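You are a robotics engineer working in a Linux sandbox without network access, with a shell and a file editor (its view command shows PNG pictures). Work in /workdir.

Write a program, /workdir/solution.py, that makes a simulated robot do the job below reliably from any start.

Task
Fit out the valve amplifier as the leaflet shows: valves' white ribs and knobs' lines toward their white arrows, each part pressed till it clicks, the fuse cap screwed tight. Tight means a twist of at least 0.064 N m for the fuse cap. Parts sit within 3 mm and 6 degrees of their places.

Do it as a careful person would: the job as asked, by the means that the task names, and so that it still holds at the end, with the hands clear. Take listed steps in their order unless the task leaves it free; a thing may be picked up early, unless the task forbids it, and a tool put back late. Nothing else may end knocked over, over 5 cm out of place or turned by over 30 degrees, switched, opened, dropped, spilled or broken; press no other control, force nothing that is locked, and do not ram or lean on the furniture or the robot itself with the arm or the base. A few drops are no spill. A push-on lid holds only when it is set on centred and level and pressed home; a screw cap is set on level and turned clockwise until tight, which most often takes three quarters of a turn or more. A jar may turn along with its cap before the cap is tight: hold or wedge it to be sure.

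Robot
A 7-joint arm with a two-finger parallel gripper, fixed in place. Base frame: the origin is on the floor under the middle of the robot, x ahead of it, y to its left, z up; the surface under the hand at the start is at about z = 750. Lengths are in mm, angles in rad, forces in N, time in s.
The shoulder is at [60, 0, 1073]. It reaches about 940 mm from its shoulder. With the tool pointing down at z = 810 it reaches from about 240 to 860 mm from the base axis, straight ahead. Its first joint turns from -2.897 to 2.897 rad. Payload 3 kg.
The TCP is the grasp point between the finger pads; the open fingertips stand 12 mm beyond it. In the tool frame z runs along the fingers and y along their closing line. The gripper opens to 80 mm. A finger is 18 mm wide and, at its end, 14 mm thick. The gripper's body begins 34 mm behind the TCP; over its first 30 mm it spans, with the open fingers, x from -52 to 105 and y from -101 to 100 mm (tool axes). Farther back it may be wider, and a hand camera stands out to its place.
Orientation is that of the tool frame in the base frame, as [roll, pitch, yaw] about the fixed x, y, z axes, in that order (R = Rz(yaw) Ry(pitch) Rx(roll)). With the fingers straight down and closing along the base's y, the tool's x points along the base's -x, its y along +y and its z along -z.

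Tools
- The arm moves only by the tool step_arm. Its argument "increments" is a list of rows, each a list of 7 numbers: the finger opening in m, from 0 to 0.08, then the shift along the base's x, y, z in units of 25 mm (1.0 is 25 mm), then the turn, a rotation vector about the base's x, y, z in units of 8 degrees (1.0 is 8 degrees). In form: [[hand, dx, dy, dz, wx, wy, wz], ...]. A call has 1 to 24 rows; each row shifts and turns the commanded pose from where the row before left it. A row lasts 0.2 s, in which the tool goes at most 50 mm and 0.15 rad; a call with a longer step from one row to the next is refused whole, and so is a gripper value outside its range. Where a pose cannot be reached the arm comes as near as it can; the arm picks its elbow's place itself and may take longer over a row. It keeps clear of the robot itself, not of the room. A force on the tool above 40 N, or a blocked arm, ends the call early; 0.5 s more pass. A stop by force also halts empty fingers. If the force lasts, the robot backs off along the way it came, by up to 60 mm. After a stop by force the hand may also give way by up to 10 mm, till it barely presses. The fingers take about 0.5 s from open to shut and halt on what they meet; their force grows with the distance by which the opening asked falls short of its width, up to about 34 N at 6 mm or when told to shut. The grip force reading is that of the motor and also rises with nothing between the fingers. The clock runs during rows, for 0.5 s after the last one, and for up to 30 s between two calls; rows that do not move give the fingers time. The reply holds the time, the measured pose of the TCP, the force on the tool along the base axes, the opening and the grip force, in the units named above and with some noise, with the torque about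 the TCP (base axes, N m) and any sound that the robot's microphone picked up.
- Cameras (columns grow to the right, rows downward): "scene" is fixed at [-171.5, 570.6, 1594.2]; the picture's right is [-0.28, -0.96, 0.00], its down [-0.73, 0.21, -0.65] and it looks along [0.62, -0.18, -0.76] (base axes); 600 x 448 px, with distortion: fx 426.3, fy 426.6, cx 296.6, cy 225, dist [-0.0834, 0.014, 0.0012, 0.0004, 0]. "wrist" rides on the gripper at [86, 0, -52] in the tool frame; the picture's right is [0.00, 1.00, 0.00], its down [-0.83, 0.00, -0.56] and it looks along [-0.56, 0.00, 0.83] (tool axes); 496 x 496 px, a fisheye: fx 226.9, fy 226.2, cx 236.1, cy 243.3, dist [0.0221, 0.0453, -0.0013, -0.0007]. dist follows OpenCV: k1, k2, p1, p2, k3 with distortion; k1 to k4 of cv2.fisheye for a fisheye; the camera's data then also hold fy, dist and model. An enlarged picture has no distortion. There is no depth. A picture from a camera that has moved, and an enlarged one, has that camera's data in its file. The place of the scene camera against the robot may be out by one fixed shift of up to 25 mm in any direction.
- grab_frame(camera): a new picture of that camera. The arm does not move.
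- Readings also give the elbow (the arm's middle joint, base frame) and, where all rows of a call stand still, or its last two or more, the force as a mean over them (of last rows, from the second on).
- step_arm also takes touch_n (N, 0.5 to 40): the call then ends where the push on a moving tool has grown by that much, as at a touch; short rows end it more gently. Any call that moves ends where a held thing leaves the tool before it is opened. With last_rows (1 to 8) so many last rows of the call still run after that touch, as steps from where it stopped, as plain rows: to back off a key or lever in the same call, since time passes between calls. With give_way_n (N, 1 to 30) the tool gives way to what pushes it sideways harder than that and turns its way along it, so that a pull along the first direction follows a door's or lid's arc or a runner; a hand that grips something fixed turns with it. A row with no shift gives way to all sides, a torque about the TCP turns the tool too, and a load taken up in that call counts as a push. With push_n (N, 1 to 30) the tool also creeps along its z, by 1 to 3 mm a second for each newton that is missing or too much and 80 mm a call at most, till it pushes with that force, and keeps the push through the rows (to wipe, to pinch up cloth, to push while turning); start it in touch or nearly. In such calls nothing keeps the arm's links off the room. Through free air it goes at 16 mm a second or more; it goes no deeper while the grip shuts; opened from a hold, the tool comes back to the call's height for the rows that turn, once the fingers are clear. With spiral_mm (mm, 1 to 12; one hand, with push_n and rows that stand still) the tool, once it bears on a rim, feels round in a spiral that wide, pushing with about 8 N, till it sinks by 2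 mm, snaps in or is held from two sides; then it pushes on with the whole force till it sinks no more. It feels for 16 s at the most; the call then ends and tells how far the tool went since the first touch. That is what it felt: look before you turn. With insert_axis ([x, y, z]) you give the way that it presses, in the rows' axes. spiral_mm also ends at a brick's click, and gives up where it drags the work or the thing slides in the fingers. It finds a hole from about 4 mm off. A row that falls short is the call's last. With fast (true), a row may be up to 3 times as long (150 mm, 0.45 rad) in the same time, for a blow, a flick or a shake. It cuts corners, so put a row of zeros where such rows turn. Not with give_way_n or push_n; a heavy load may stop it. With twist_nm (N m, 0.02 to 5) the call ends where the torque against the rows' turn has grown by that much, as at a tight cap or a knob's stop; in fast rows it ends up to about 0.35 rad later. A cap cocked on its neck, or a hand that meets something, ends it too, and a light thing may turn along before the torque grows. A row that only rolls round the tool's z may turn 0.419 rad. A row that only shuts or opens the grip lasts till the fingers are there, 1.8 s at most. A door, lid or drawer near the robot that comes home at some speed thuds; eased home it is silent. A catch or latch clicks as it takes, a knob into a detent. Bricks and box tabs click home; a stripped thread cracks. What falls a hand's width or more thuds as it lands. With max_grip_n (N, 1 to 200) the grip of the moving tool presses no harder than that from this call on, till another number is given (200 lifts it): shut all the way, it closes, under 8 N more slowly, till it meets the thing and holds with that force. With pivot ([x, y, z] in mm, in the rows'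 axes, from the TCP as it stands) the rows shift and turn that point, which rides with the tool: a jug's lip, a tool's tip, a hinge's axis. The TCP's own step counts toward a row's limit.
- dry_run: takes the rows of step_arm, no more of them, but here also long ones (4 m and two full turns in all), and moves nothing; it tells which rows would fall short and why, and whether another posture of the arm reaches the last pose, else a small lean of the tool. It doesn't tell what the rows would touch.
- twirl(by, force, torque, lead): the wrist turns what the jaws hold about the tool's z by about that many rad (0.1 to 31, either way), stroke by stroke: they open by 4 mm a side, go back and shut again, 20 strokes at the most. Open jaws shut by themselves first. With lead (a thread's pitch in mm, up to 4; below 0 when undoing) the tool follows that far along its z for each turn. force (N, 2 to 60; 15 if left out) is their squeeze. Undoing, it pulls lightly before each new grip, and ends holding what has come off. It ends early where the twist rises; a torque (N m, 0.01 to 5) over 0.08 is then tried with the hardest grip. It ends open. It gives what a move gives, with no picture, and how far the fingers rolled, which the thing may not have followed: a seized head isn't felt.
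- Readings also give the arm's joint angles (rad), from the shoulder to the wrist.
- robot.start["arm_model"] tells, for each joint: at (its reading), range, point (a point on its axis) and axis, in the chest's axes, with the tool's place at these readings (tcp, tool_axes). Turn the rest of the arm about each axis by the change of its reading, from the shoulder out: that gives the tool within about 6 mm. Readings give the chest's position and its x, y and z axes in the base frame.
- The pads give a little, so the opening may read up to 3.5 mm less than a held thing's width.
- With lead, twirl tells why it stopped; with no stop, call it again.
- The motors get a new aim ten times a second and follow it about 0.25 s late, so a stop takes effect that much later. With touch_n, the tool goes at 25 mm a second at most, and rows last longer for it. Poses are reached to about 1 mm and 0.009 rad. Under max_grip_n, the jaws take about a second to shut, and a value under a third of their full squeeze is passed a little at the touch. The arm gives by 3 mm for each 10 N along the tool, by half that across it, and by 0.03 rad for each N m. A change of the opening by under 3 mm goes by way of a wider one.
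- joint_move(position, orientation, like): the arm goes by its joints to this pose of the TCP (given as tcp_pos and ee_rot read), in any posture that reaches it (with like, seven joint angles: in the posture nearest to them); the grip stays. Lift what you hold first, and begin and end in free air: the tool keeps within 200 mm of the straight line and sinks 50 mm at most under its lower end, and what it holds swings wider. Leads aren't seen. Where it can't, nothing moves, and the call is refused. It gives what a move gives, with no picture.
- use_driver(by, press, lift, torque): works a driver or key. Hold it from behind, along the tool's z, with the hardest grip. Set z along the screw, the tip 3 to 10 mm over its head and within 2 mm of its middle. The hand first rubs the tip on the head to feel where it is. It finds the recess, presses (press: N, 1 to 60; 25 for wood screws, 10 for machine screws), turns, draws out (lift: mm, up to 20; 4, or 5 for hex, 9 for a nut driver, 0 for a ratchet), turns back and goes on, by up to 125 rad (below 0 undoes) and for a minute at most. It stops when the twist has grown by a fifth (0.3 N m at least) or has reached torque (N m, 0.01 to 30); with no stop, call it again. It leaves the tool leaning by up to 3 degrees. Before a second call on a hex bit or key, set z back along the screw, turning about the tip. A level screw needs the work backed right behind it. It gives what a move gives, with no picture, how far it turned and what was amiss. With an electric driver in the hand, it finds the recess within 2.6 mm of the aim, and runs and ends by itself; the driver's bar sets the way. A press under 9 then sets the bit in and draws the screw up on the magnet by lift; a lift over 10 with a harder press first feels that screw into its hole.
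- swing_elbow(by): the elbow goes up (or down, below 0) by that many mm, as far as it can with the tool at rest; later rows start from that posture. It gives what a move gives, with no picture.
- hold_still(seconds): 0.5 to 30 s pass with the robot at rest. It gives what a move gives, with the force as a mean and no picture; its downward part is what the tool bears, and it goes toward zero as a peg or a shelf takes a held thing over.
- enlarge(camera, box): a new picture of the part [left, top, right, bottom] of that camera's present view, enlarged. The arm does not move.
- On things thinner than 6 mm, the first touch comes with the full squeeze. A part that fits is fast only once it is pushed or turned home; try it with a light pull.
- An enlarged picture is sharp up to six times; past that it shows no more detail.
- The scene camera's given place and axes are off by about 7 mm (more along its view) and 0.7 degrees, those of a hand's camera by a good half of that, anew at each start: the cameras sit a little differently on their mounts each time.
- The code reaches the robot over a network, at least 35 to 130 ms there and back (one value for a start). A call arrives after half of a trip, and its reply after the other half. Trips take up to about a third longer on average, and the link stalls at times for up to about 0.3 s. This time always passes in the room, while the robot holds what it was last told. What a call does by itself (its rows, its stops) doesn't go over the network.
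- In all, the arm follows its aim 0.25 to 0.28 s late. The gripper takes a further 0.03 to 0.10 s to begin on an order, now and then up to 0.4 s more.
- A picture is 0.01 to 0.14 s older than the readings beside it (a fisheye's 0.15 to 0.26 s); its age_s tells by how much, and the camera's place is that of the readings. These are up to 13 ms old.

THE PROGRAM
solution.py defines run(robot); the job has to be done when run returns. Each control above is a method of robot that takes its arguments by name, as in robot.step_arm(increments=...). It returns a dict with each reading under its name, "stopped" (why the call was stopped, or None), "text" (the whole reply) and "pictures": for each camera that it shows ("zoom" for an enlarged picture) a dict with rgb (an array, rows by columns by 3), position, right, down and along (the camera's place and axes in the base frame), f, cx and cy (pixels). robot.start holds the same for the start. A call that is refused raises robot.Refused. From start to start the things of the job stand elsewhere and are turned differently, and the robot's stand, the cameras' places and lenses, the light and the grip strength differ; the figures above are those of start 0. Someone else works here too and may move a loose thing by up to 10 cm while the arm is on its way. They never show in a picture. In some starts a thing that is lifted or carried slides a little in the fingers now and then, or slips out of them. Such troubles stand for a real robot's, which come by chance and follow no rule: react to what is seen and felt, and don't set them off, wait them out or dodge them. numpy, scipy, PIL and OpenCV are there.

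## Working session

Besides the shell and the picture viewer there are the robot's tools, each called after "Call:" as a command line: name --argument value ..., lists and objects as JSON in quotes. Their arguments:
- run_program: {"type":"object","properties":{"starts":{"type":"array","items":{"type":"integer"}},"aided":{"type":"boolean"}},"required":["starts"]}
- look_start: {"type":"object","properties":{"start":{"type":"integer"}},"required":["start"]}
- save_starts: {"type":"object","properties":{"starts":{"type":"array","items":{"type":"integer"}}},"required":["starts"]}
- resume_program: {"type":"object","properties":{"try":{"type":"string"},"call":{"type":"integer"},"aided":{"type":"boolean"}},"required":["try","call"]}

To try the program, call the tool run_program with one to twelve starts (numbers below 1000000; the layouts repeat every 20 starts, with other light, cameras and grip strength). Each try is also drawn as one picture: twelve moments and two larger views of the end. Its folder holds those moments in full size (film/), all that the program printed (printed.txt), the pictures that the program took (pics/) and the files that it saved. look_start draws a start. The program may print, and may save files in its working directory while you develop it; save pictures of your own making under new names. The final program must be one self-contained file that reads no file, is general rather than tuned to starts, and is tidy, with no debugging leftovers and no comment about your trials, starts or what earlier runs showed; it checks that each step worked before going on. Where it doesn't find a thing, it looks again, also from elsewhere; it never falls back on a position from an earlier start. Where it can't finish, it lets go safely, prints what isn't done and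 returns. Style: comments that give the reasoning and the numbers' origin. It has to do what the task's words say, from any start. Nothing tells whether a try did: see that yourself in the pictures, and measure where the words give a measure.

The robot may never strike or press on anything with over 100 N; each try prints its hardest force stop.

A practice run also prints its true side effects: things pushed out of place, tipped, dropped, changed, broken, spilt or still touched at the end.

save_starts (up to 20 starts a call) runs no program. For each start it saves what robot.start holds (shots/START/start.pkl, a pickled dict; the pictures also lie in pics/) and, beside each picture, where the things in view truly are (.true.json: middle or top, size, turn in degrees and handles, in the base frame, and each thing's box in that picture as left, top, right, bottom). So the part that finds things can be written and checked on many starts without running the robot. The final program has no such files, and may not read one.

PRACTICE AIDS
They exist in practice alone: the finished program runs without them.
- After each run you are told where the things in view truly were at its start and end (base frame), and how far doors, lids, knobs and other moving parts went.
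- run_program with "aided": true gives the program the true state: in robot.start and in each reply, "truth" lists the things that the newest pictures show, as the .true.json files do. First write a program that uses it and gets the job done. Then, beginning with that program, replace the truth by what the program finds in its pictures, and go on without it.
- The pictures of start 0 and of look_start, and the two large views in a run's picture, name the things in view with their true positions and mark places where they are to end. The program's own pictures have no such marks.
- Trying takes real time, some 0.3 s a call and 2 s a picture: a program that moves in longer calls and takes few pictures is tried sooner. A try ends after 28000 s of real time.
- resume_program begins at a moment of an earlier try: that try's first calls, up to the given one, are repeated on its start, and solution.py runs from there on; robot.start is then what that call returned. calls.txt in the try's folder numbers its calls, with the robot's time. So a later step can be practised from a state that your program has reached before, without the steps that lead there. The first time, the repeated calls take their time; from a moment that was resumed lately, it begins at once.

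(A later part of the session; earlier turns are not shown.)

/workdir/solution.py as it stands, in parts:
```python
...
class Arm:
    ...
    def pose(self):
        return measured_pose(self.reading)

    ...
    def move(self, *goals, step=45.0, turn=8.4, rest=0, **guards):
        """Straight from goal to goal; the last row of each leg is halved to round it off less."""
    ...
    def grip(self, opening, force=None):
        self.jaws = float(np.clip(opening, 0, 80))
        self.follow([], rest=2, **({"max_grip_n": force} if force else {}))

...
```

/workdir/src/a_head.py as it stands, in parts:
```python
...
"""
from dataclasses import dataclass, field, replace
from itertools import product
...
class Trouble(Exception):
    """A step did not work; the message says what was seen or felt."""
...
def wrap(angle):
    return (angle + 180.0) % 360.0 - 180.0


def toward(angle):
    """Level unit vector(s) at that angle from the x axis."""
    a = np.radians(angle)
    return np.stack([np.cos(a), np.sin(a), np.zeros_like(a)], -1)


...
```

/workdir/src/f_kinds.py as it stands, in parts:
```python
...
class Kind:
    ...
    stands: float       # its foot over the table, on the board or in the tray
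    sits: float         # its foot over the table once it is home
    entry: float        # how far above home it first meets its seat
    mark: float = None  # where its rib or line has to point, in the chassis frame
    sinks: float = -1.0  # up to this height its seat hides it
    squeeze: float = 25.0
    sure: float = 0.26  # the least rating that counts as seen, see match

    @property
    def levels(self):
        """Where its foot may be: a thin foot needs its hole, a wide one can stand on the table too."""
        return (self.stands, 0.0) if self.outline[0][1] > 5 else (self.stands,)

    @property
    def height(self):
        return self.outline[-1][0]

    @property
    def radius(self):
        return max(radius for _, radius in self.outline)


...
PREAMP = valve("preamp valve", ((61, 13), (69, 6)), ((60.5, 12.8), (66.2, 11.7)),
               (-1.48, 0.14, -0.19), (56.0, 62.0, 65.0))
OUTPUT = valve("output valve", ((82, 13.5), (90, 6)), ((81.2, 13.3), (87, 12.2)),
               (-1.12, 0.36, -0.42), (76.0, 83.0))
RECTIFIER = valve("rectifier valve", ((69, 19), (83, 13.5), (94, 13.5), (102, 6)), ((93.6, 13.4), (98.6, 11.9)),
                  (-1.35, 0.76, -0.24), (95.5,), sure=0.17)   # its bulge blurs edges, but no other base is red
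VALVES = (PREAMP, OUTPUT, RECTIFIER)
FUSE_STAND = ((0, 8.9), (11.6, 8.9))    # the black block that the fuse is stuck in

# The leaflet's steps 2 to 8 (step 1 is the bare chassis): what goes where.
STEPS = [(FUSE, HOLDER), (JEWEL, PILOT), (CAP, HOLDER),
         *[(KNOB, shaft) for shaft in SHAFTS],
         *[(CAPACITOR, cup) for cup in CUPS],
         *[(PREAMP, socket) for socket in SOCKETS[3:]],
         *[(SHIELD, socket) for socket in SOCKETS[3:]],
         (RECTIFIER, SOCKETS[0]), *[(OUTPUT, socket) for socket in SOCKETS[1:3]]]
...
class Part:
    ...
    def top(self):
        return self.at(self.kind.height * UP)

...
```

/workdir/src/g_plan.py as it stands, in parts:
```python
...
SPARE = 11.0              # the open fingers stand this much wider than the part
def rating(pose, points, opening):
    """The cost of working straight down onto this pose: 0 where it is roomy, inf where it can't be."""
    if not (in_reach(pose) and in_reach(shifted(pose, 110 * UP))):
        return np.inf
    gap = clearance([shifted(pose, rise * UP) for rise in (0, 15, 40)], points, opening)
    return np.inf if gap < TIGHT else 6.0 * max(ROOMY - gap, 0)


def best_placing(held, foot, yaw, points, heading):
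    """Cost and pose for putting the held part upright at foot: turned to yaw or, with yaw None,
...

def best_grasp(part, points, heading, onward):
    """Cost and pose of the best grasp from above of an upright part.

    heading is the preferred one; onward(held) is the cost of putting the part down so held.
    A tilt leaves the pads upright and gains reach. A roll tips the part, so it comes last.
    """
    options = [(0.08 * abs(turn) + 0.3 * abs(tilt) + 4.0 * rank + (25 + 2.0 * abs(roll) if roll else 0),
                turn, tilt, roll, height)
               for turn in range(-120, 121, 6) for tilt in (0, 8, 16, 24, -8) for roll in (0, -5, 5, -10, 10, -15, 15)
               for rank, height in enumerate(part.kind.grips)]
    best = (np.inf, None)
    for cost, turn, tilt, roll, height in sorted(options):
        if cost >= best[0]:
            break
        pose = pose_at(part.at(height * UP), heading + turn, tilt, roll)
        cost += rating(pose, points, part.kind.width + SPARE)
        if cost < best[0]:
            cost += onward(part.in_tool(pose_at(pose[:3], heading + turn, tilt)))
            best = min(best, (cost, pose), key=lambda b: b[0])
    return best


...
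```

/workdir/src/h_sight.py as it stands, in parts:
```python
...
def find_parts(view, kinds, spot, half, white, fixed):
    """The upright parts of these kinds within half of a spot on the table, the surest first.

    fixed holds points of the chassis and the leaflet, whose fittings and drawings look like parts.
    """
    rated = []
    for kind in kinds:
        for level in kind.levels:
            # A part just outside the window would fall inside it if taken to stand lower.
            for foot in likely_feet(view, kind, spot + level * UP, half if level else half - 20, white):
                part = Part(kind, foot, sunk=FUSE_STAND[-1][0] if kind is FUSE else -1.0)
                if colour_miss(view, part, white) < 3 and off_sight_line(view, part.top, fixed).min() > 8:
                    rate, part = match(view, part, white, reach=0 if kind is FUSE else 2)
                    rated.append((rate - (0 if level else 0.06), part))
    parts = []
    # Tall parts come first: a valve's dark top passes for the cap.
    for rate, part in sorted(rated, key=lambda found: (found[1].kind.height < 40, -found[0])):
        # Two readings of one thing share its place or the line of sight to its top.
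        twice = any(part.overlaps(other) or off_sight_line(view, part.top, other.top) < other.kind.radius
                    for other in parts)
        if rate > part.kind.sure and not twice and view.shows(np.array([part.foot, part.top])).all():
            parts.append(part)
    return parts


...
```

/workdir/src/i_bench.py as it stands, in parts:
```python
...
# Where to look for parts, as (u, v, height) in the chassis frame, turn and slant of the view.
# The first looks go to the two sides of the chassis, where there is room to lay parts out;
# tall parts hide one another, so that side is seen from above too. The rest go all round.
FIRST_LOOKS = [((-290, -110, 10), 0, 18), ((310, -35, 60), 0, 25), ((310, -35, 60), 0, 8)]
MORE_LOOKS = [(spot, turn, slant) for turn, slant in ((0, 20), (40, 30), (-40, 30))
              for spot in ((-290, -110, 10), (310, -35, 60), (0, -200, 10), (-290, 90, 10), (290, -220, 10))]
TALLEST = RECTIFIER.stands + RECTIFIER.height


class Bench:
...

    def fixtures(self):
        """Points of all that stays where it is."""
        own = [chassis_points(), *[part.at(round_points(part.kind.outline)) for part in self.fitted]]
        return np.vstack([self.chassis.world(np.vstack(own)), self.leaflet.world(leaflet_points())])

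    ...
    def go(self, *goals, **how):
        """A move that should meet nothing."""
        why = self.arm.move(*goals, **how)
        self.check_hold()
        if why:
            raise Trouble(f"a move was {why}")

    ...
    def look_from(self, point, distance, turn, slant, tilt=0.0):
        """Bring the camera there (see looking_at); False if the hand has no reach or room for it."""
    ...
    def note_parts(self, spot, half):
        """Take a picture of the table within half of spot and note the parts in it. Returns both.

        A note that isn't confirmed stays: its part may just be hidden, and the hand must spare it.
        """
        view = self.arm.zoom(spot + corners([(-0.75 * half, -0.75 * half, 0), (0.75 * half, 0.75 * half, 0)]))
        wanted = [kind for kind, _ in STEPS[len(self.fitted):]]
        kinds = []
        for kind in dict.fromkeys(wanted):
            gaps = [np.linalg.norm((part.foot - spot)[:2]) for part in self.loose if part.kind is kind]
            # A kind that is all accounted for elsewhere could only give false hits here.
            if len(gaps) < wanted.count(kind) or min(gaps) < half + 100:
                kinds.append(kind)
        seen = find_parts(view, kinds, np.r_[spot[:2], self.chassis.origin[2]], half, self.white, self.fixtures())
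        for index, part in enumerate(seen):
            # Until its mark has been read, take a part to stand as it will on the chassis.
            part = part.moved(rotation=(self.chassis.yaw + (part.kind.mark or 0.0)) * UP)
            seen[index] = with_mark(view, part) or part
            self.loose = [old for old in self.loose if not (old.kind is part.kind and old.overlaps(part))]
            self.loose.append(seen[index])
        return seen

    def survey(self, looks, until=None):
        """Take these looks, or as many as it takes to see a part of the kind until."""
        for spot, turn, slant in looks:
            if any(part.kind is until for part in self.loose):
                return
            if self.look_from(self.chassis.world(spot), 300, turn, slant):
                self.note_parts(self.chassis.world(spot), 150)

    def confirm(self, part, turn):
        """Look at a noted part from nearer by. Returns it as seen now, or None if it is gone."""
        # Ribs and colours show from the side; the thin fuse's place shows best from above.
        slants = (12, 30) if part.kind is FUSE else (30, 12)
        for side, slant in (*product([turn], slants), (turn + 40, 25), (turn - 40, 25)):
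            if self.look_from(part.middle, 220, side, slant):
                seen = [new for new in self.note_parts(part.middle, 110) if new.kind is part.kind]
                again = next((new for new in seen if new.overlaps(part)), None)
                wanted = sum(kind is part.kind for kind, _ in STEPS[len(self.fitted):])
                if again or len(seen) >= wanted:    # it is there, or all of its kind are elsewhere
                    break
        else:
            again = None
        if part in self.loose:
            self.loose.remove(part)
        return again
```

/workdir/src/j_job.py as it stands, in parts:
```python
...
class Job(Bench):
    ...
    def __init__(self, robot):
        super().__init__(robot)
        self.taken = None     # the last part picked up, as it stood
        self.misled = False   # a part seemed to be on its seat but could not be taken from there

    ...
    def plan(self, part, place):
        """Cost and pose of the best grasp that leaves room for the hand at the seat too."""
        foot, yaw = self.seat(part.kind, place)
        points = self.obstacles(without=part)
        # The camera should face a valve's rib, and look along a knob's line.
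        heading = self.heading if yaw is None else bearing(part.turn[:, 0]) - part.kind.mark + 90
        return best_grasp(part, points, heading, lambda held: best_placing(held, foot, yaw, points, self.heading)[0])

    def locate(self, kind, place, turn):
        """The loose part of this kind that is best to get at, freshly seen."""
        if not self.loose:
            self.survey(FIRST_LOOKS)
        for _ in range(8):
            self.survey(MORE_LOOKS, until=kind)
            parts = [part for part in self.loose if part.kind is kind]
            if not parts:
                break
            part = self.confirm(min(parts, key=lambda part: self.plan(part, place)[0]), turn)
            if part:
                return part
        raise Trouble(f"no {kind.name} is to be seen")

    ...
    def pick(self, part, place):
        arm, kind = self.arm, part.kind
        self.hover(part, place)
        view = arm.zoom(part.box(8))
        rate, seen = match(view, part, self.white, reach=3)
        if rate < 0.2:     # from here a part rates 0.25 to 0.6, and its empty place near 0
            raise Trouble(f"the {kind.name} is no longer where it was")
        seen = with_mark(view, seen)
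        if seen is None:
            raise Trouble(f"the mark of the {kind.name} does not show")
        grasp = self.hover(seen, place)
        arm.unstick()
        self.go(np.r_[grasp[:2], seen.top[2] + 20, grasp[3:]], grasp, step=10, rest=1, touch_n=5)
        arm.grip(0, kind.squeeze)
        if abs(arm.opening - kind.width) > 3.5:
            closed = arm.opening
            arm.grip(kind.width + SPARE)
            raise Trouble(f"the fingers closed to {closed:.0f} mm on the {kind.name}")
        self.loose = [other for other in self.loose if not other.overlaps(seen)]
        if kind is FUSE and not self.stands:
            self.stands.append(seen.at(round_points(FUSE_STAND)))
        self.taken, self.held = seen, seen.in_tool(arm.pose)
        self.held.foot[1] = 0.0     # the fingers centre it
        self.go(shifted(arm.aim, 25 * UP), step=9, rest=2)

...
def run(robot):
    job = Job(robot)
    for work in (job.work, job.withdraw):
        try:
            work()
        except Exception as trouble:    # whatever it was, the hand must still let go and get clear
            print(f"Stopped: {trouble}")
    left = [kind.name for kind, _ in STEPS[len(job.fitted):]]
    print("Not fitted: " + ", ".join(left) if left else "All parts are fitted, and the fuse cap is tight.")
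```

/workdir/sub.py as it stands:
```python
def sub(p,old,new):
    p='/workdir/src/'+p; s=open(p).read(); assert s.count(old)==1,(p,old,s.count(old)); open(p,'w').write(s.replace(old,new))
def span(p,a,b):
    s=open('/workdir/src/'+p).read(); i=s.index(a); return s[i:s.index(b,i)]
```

```bash
cd /workdir && python3 - <<'EOF'
from sub import *
sub('i_bench.py','''# The first looks go to the two sides of the chassis, where there is room to lay parts out;
# tall parts hide one another, so that side is seen from above too. The rest go all round.
FIRST_LOOKS = [((-290, -110, 10), 0, 18), ((310, -35, 60), 0, 25), ((310, -35, 60), 0, 8)]''',
'''# The first looks go to the two sides of the chassis, where there is room to lay parts out.
# The rest go all round.
FIRST_LOOKS = [((-290, -110, 10), 0, 18), ((310, -35, 60), 0, 25)]''')
sub('i_bench.py','''    def fixtures(self):''','''    @property
    def wanted(self):
        """The kinds of the parts that are still to be fitted."""
        return [kind for kind, _ in STEPS[len(self.fitted):]]

    def fixtures(self):''')
sub('i_bench.py','''        wanted = [kind for kind, _ in STEPS[len(self.fitted):]]
        kinds = []
        for kind in dict.fromkeys(wanted):''','''        kinds = []
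        for kind in dict.fromkeys(self.wanted):''')
sub('i_bench.py','''if len(gaps) < wanted.count(kind) or''','''if len(gaps) < self.wanted.count(kind) or''')
sub('i_bench.py','''                wanted = sum(kind is part.kind for kind, _ in STEPS[len(self.fitted):])
                if again or len(seen) >= wanted:    # it is there, or all of its kind are elsewhere
''','''                if again or len(seen) >= self.wanted.count(part.kind):    # or all of its kind are elsewhere
''')
sub('i_bench.py','''    def confirm(self, part, turn):''','''    def take_stock(self):
        """Note the loose parts. The tall ones hide one another, and the hand would meet one that
        was overlooked, so they are seen from two more sides, and from others while any is missing."""
        self.survey(FIRST_LOOKS)
        for number, (turn, slant) in enumerate(((45, 15), (-40, 15), (60, 28), (-60, 28), (90, 15))):
            tall = [part for part in self.loose if part.kind.height > TALL]
            missing = Counter(kind for kind in self.wanted if kind.height > TALL) - Counter(p.kind for p in tall)
            if not tall or (number > 1 and not missing):
                return
            spot = np.mean([part.middle for part in tall], 0) + 20 * toward(self.heading)   # they hide what is behind
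            if self.look_from(spot, 260, turn, slant):
                self.note_parts(spot, 150)

    def confirm(self, part, turn):''')
sub('i_bench.py','''TALLEST = RECTIFIER.stands + RECTIFIER.height
''','''TALLEST = RECTIFIER.stands + RECTIFIER.height
''')
sub('f_kinds.py','''VALVES = (PREAMP, OUTPUT, RECTIFIER)
''','''VALVES = (PREAMP, OUTPUT, RECTIFIER)
TALL = 40.0    # valves, shields and capacitors are higher than this, the other parts lower
''')
sub('h_sight.py','found[1].kind.height < 40','found[1].kind.height < TALL')
sub('a_head.py','from dataclasses import','from collections import Counter\nfrom dataclasses import')
sub('j_job.py','''            self.survey(FIRST_LOOKS)
''','''            self.take_stock()
''')
sub('j_job.py','''    left = [kind.name for kind, _ in STEPS[len(job.fitted):]]
''','''    left = [kind.name for kind in job.wanted]
''')
# a touch on the way down
sub('g_plan.py','''def best_grasp(part, points, heading, onward):''','''def best_grasp(part, points, heading, onward, balked):''')
sub('g_plan.py','''    heading is the preferred one; onward(held) is the cost of putting the part down so held.
''','''    heading is the preferred one, and balked lists those at which the hand has met something;
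    onward(held) is the cost of putting the part down so held.
''')
sub('g_plan.py','''        cost += rating(pose, points, part.kind.width + SPARE)
''','''        cost += rating(pose, points, part.kind.width + SPARE)
        cost += 40 * sum(abs(wrap(pose[3] - other)) < 15 for other in balked)    # more than a tight fit costs
''')
sub('j_job.py','''        return best_grasp(part, points, heading, lambda held: best_placing(held, foot, yaw, points, self.heading)[0])
''','''        return best_grasp(part, points, heading,
                          lambda held: best_placing(held, foot, yaw, points, self.heading)[0], self.balked)
''')
sub('j_job.py','''        self.misled = False   # a part seemed''','''        self.balked = []      # the headings at which the hand met something on its way down to this part
        self.misled = False   # a part seemed''')
sub('j_job.py','''        self.go(np.r_[grasp[:2], seen.top[2] + 20, grasp[3:]], grasp, step=10, rest=1, touch_n=5)
        arm.grip(0, kind.squeeze)
''','''        over = np.r_[grasp[:2], seen.top[2] + 20, grasp[3:]]
        if arm.move(over, grasp, step=10, rest=1, touch_n=5):
            self.go(over, step=10, rest=1)
            self.balked.append(grasp[3])
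            self.loose = []     # something is not where it was noted
            raise Trouble(f"the hand meets something on its way down to the {kind.name}")
        arm.grip(0, kind.squeeze)
''')
sub('j_job.py','''        self.taken = None
        for number''','''        self.taken, self.balked = None, []
        for number''')
EOF
./build.sh && python3 -m pyflakes solution.py; grep -n "self.loose = \[\]" solution.py
```

```text
1580 solution.py
1104:        self.loose = []       # parts seen on the table
1345:            self.loose = []     # a stale note may be what is in the way
1369:            self.loose = []     # something is not where it was noted
python3.13: No module named pyflakes
```

```bash
cd /workdir && for d in runs/02[0-9]_*; do [ -f $d/x.txt ] && grep -H -A3 "TROUBLE" $d/x.txt | grep -v "injected" | grep -A3 "left the\|has left" | grep "TROUBLE\|truth" | sed 's/runs\///; s/\/x.txt//' | cut -c1-230; done; ls -d runs/02[0-9]_* | wc -l
```

```text
024_start112:!!TROUBLE the valve shield has left the fingers
024_start112-!!truth [([697.0, 164.0, 809.0], 0), ([788.0, 88.0, 809.0], 0)]
027_start149:!!TROUBLE the rectifier valve has left the fingers
027_start149-!!truth [([803.0, 158.0, 807.0], 0)]
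027_start149:!!TROUBLE the output valve has left the fingers
027_start149-!!truth [([511.0, 408.0, 851.0], 0), ([802.0, 101.0, 785.0], 91)]
64
```

```bash
cd /workdir && grep -n "left the" runs/027_start149/x.txt runs/024_start112/x.txt | cut -c1-250; n=$(grep -n "TROUBLE the output valve has left" runs/027_start149/x.txt | cut -d: -f1); sed -n "$((n-14)),$((n+6))p" runs/027_start149/x.txt | cut -c1-220; echo; n=$(grep -n "TROUBLE the rectifier valve has left" runs/027_start149/x.txt | cut -d: -f1); sed -n "$((n-5)),$((n+1))p" runs/027_start149/x.txt | cut -c1-220; echo;  n=$(grep -n "TROUBLE the valve shield has left" runs/024_start112/x.txt | cut -d: -f1); sed -n "$((n-5)),$((n+1))p" runs/024_start112/x.txt | cut -c1-220; grep -l "left the" runs/*/x.txt runs/*/printed.txt; grep -c "SLID" runs/02[3-7]*/x.txt | grep -v ":0"
```

```text
runs/027_start149/x.txt:628:566 784.0 move<go<pick 5 [804.3 157.5 876.4  70.2   0.5   0. ] F [ 0.1  0.1 -0.2] o 0.1 ['stopped in row 5: the held thing left the tool; the commanded pose is now the measured one']
runs/027_start149/x.txt:629:!!TROUBLE the rectifier valve has left the fingers
runs/027_start149/x.txt:825:759 1040.0 move<go<travel 18 [816.3 145.3 975.3  71.3   8.1   0.2] F [-0.1  2.4  0.5] o 0.0 ['stopped in row 7: the held thing left the tool; the commanded pose is now the measured one']
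runs/027_start149/x.txt:826:!!TROUBLE the output valve has left the fingers
runs/024_start112/x.txt:420:305 618.9 move<go<travel 11 [625.4 274.6 955.5  49.7   1.5  -0.2] F [-1.2  1.1 -0.2] o 0.0 ['heard: thud', 'stopped in row 9: the held thing left the tool; the commanded pose is now the measured one']
runs/024_start112/x.txt:421:!!TROUBLE the valve shield has left the fingers
747 1023.0 move<go<travel 11 [510.  356.3 950.9   3.5   0.1   0. ] F [-0.8 -0.3 -0.1] o 37.0 
748 1023.9 settle<travel<look_from 1 [510.  356.3 950.9   3.5   0.1   0. ] F [0.3 0.3 0.3] o 37.0 
PLAN output valve 2.4 [849.57 112.32 832.    77.95   8.     0.  ] err [-0.43  0.32  0.  ] tilt 0 yaw -0.1 0.0s
750 1027.4 move<go<travel 13 [832.1  97.5 938.1  38.4  -0.2  -0.1] F [-0.5  0.2 -0.3] o 37.0 
751 1028.2 settle<travel<look_from 1 [832.1  97.7 938.3  38.4  -0.2  -0.1] F [ 0.2  0.  -0.1] o 37.0 
NOTE 110 1 loose 1 1.7s
PLAN output valve 2.4 [849.33 112.81 832.    81.     8.     0.  ] err [-0.67  0.81  0.  ] tilt 0 yaw 3.0 0.0s
753 1031.4 move<go<travel 11 [850.1 113.1 873.2  80.7   7.7   0. ] F [-0.3  0.5  0.4] o 37.0 
754 1032.2 settle<travel<hover 1 [850.  113.2 873.3  80.7   7.7   0. ] F [ 0.1  0.  -0. ] o 37.0 
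PLAN output valve 2.4 [850.16 111.22 832.    76.41   8.     0.  ] err [ 0.16 -0.78  0.  ] tilt 0 yaw -1.6 0.0s
756 1034.9 move<go<pick 6 [850.2 110.9 831.9  76.2   7.7   0. ] F [ 0.1  0.5 -0.6] o 37.0 
757 1036.4 grip<pick<attempt 2 [850.4 111.  831.8  75.9   7.7  -0. ] F [-0.3  0.3  0.2] o 27.9 
758 1038.0 move<go<pick 5 [850.8 112.4 856.7  75.9   7.7  -0. ] F [0.1 0.2 0.1] o 27.9 
759 1040.0 move<go<travel 18 [816.3 145.3 975.3  71.3   8.1   0.2] F [-0.1  2.4  0.5] o 0.0 ['stopped in row 7: the held thing left the tool; the commanded pose is now the measured one']
!!TROUBLE the output valve has left the fingers
!!truth [([511.0, 408.0, 851.0], 0), ([802.0, 101.0, 785.0], 91)]
STEP output valve [ 0. -4.] 5
762 1041.3 move<go<attempt 2 [816.9 142.5 992.8  71.1   7.9   0.3] F [-0.2  0.4  0.1] o 0.0 
764 1044.4 move<go<travel 11 [518.  332.  950.7  39.2  -0.    0.2] F [ 0.4  0.4 -0.4] o 0.0 
765 1045.3 settle<travel<look_from 1 [518.2 331.9 950.6  39.2  -0.    0.2] F [0.  0.4 0.1] o 0.0 
767 1047.5 move<go<travel 7 [540.  315.4 949.7  73.9  -0.1   0.3] F [-1.  -0.1  1. ] o 0.0 

562 777.8 settle<travel<hover 1 [804.4 157.8 885.5  71.4   0.5   0. ] F [-0.5  0.2 -0.2] o 36.8 
PLAN rectifier valve 0.0 [803.94 158.34 851.5   70.34   0.     0.  ] err [-0.06  0.34  0.  ] tilt 0 yaw 0.3 0.0s
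564 780.2 move<go<pick 5 [803.9 158.  851.5  70.1   0.5   0. ] F [ 0.1 -0.2  0.3] o 36.8 
565 781.6 grip<pick<attempt 2 [803.9 158.  851.3  70.1   0.5   0. ] F [ 0.  -0.   0.1] o 26.5 
566 784.0 move<go<pick 5 [804.3 157.5 876.4  70.2   0.5   0. ] F [ 0.1  0.1 -0.2] o 0.1 ['stopped in row 5: the held thing left the tool; the commanded pose is now the measured one']
!!TROUBLE the rectifier valve has left the fingers
!!truth [([803.0, 158.0, 807.0], 0)]

PLAN valve shield 0.0 [690.26 169.87 836.34  49.91   0.     0.  ] err [ 0.26 -0.13  0.19] tilt 0 yaw 0.0 0.0s
302 613.6 move<go<pick 6 [689.4 169.  835.6  50.1   0.8   0.3] F [ 0.2  0.  -0.7] o 50.8 
303 615.1 grip<pick<attempt 2 [689.4 169.  835.6  50.1   0.8   0.3] F [ 0.1 -0.1 -0. ] o 38.3 
304 616.6 move<go<pick 5 [689.9 169.5 861.4  50.1   0.8   0.3] F [-0.1  0.  -0.2] o 38.3 
305 618.9 move<go<travel 11 [625.4 274.6 955.5  49.7   1.5  -0.2] F [-1.2  1.1 -0.2] o 0.0 ['heard: thud', 'stopped in row 9: the held thing left the tool; the commanded pose is now the measured one']
!!TROUBLE the valve shield has left the fingers
!!truth [([697.0, 164.0, 809.0], 0), ([788.0, 88.0, 809.0], 0)]
runs/024_start112/x.txt
runs/027_start149/x.txt
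runs/024_start112/printed.txt
runs/027_start149/printed.txt
runs/028_start203/printed.txt
runs/028_start205/printed.txt
runs/028_start209/printed.txt
runs/024_start105/x.txt:1
runs/025_start114/x.txt:1
runs/025_start127/x.txt:1
```

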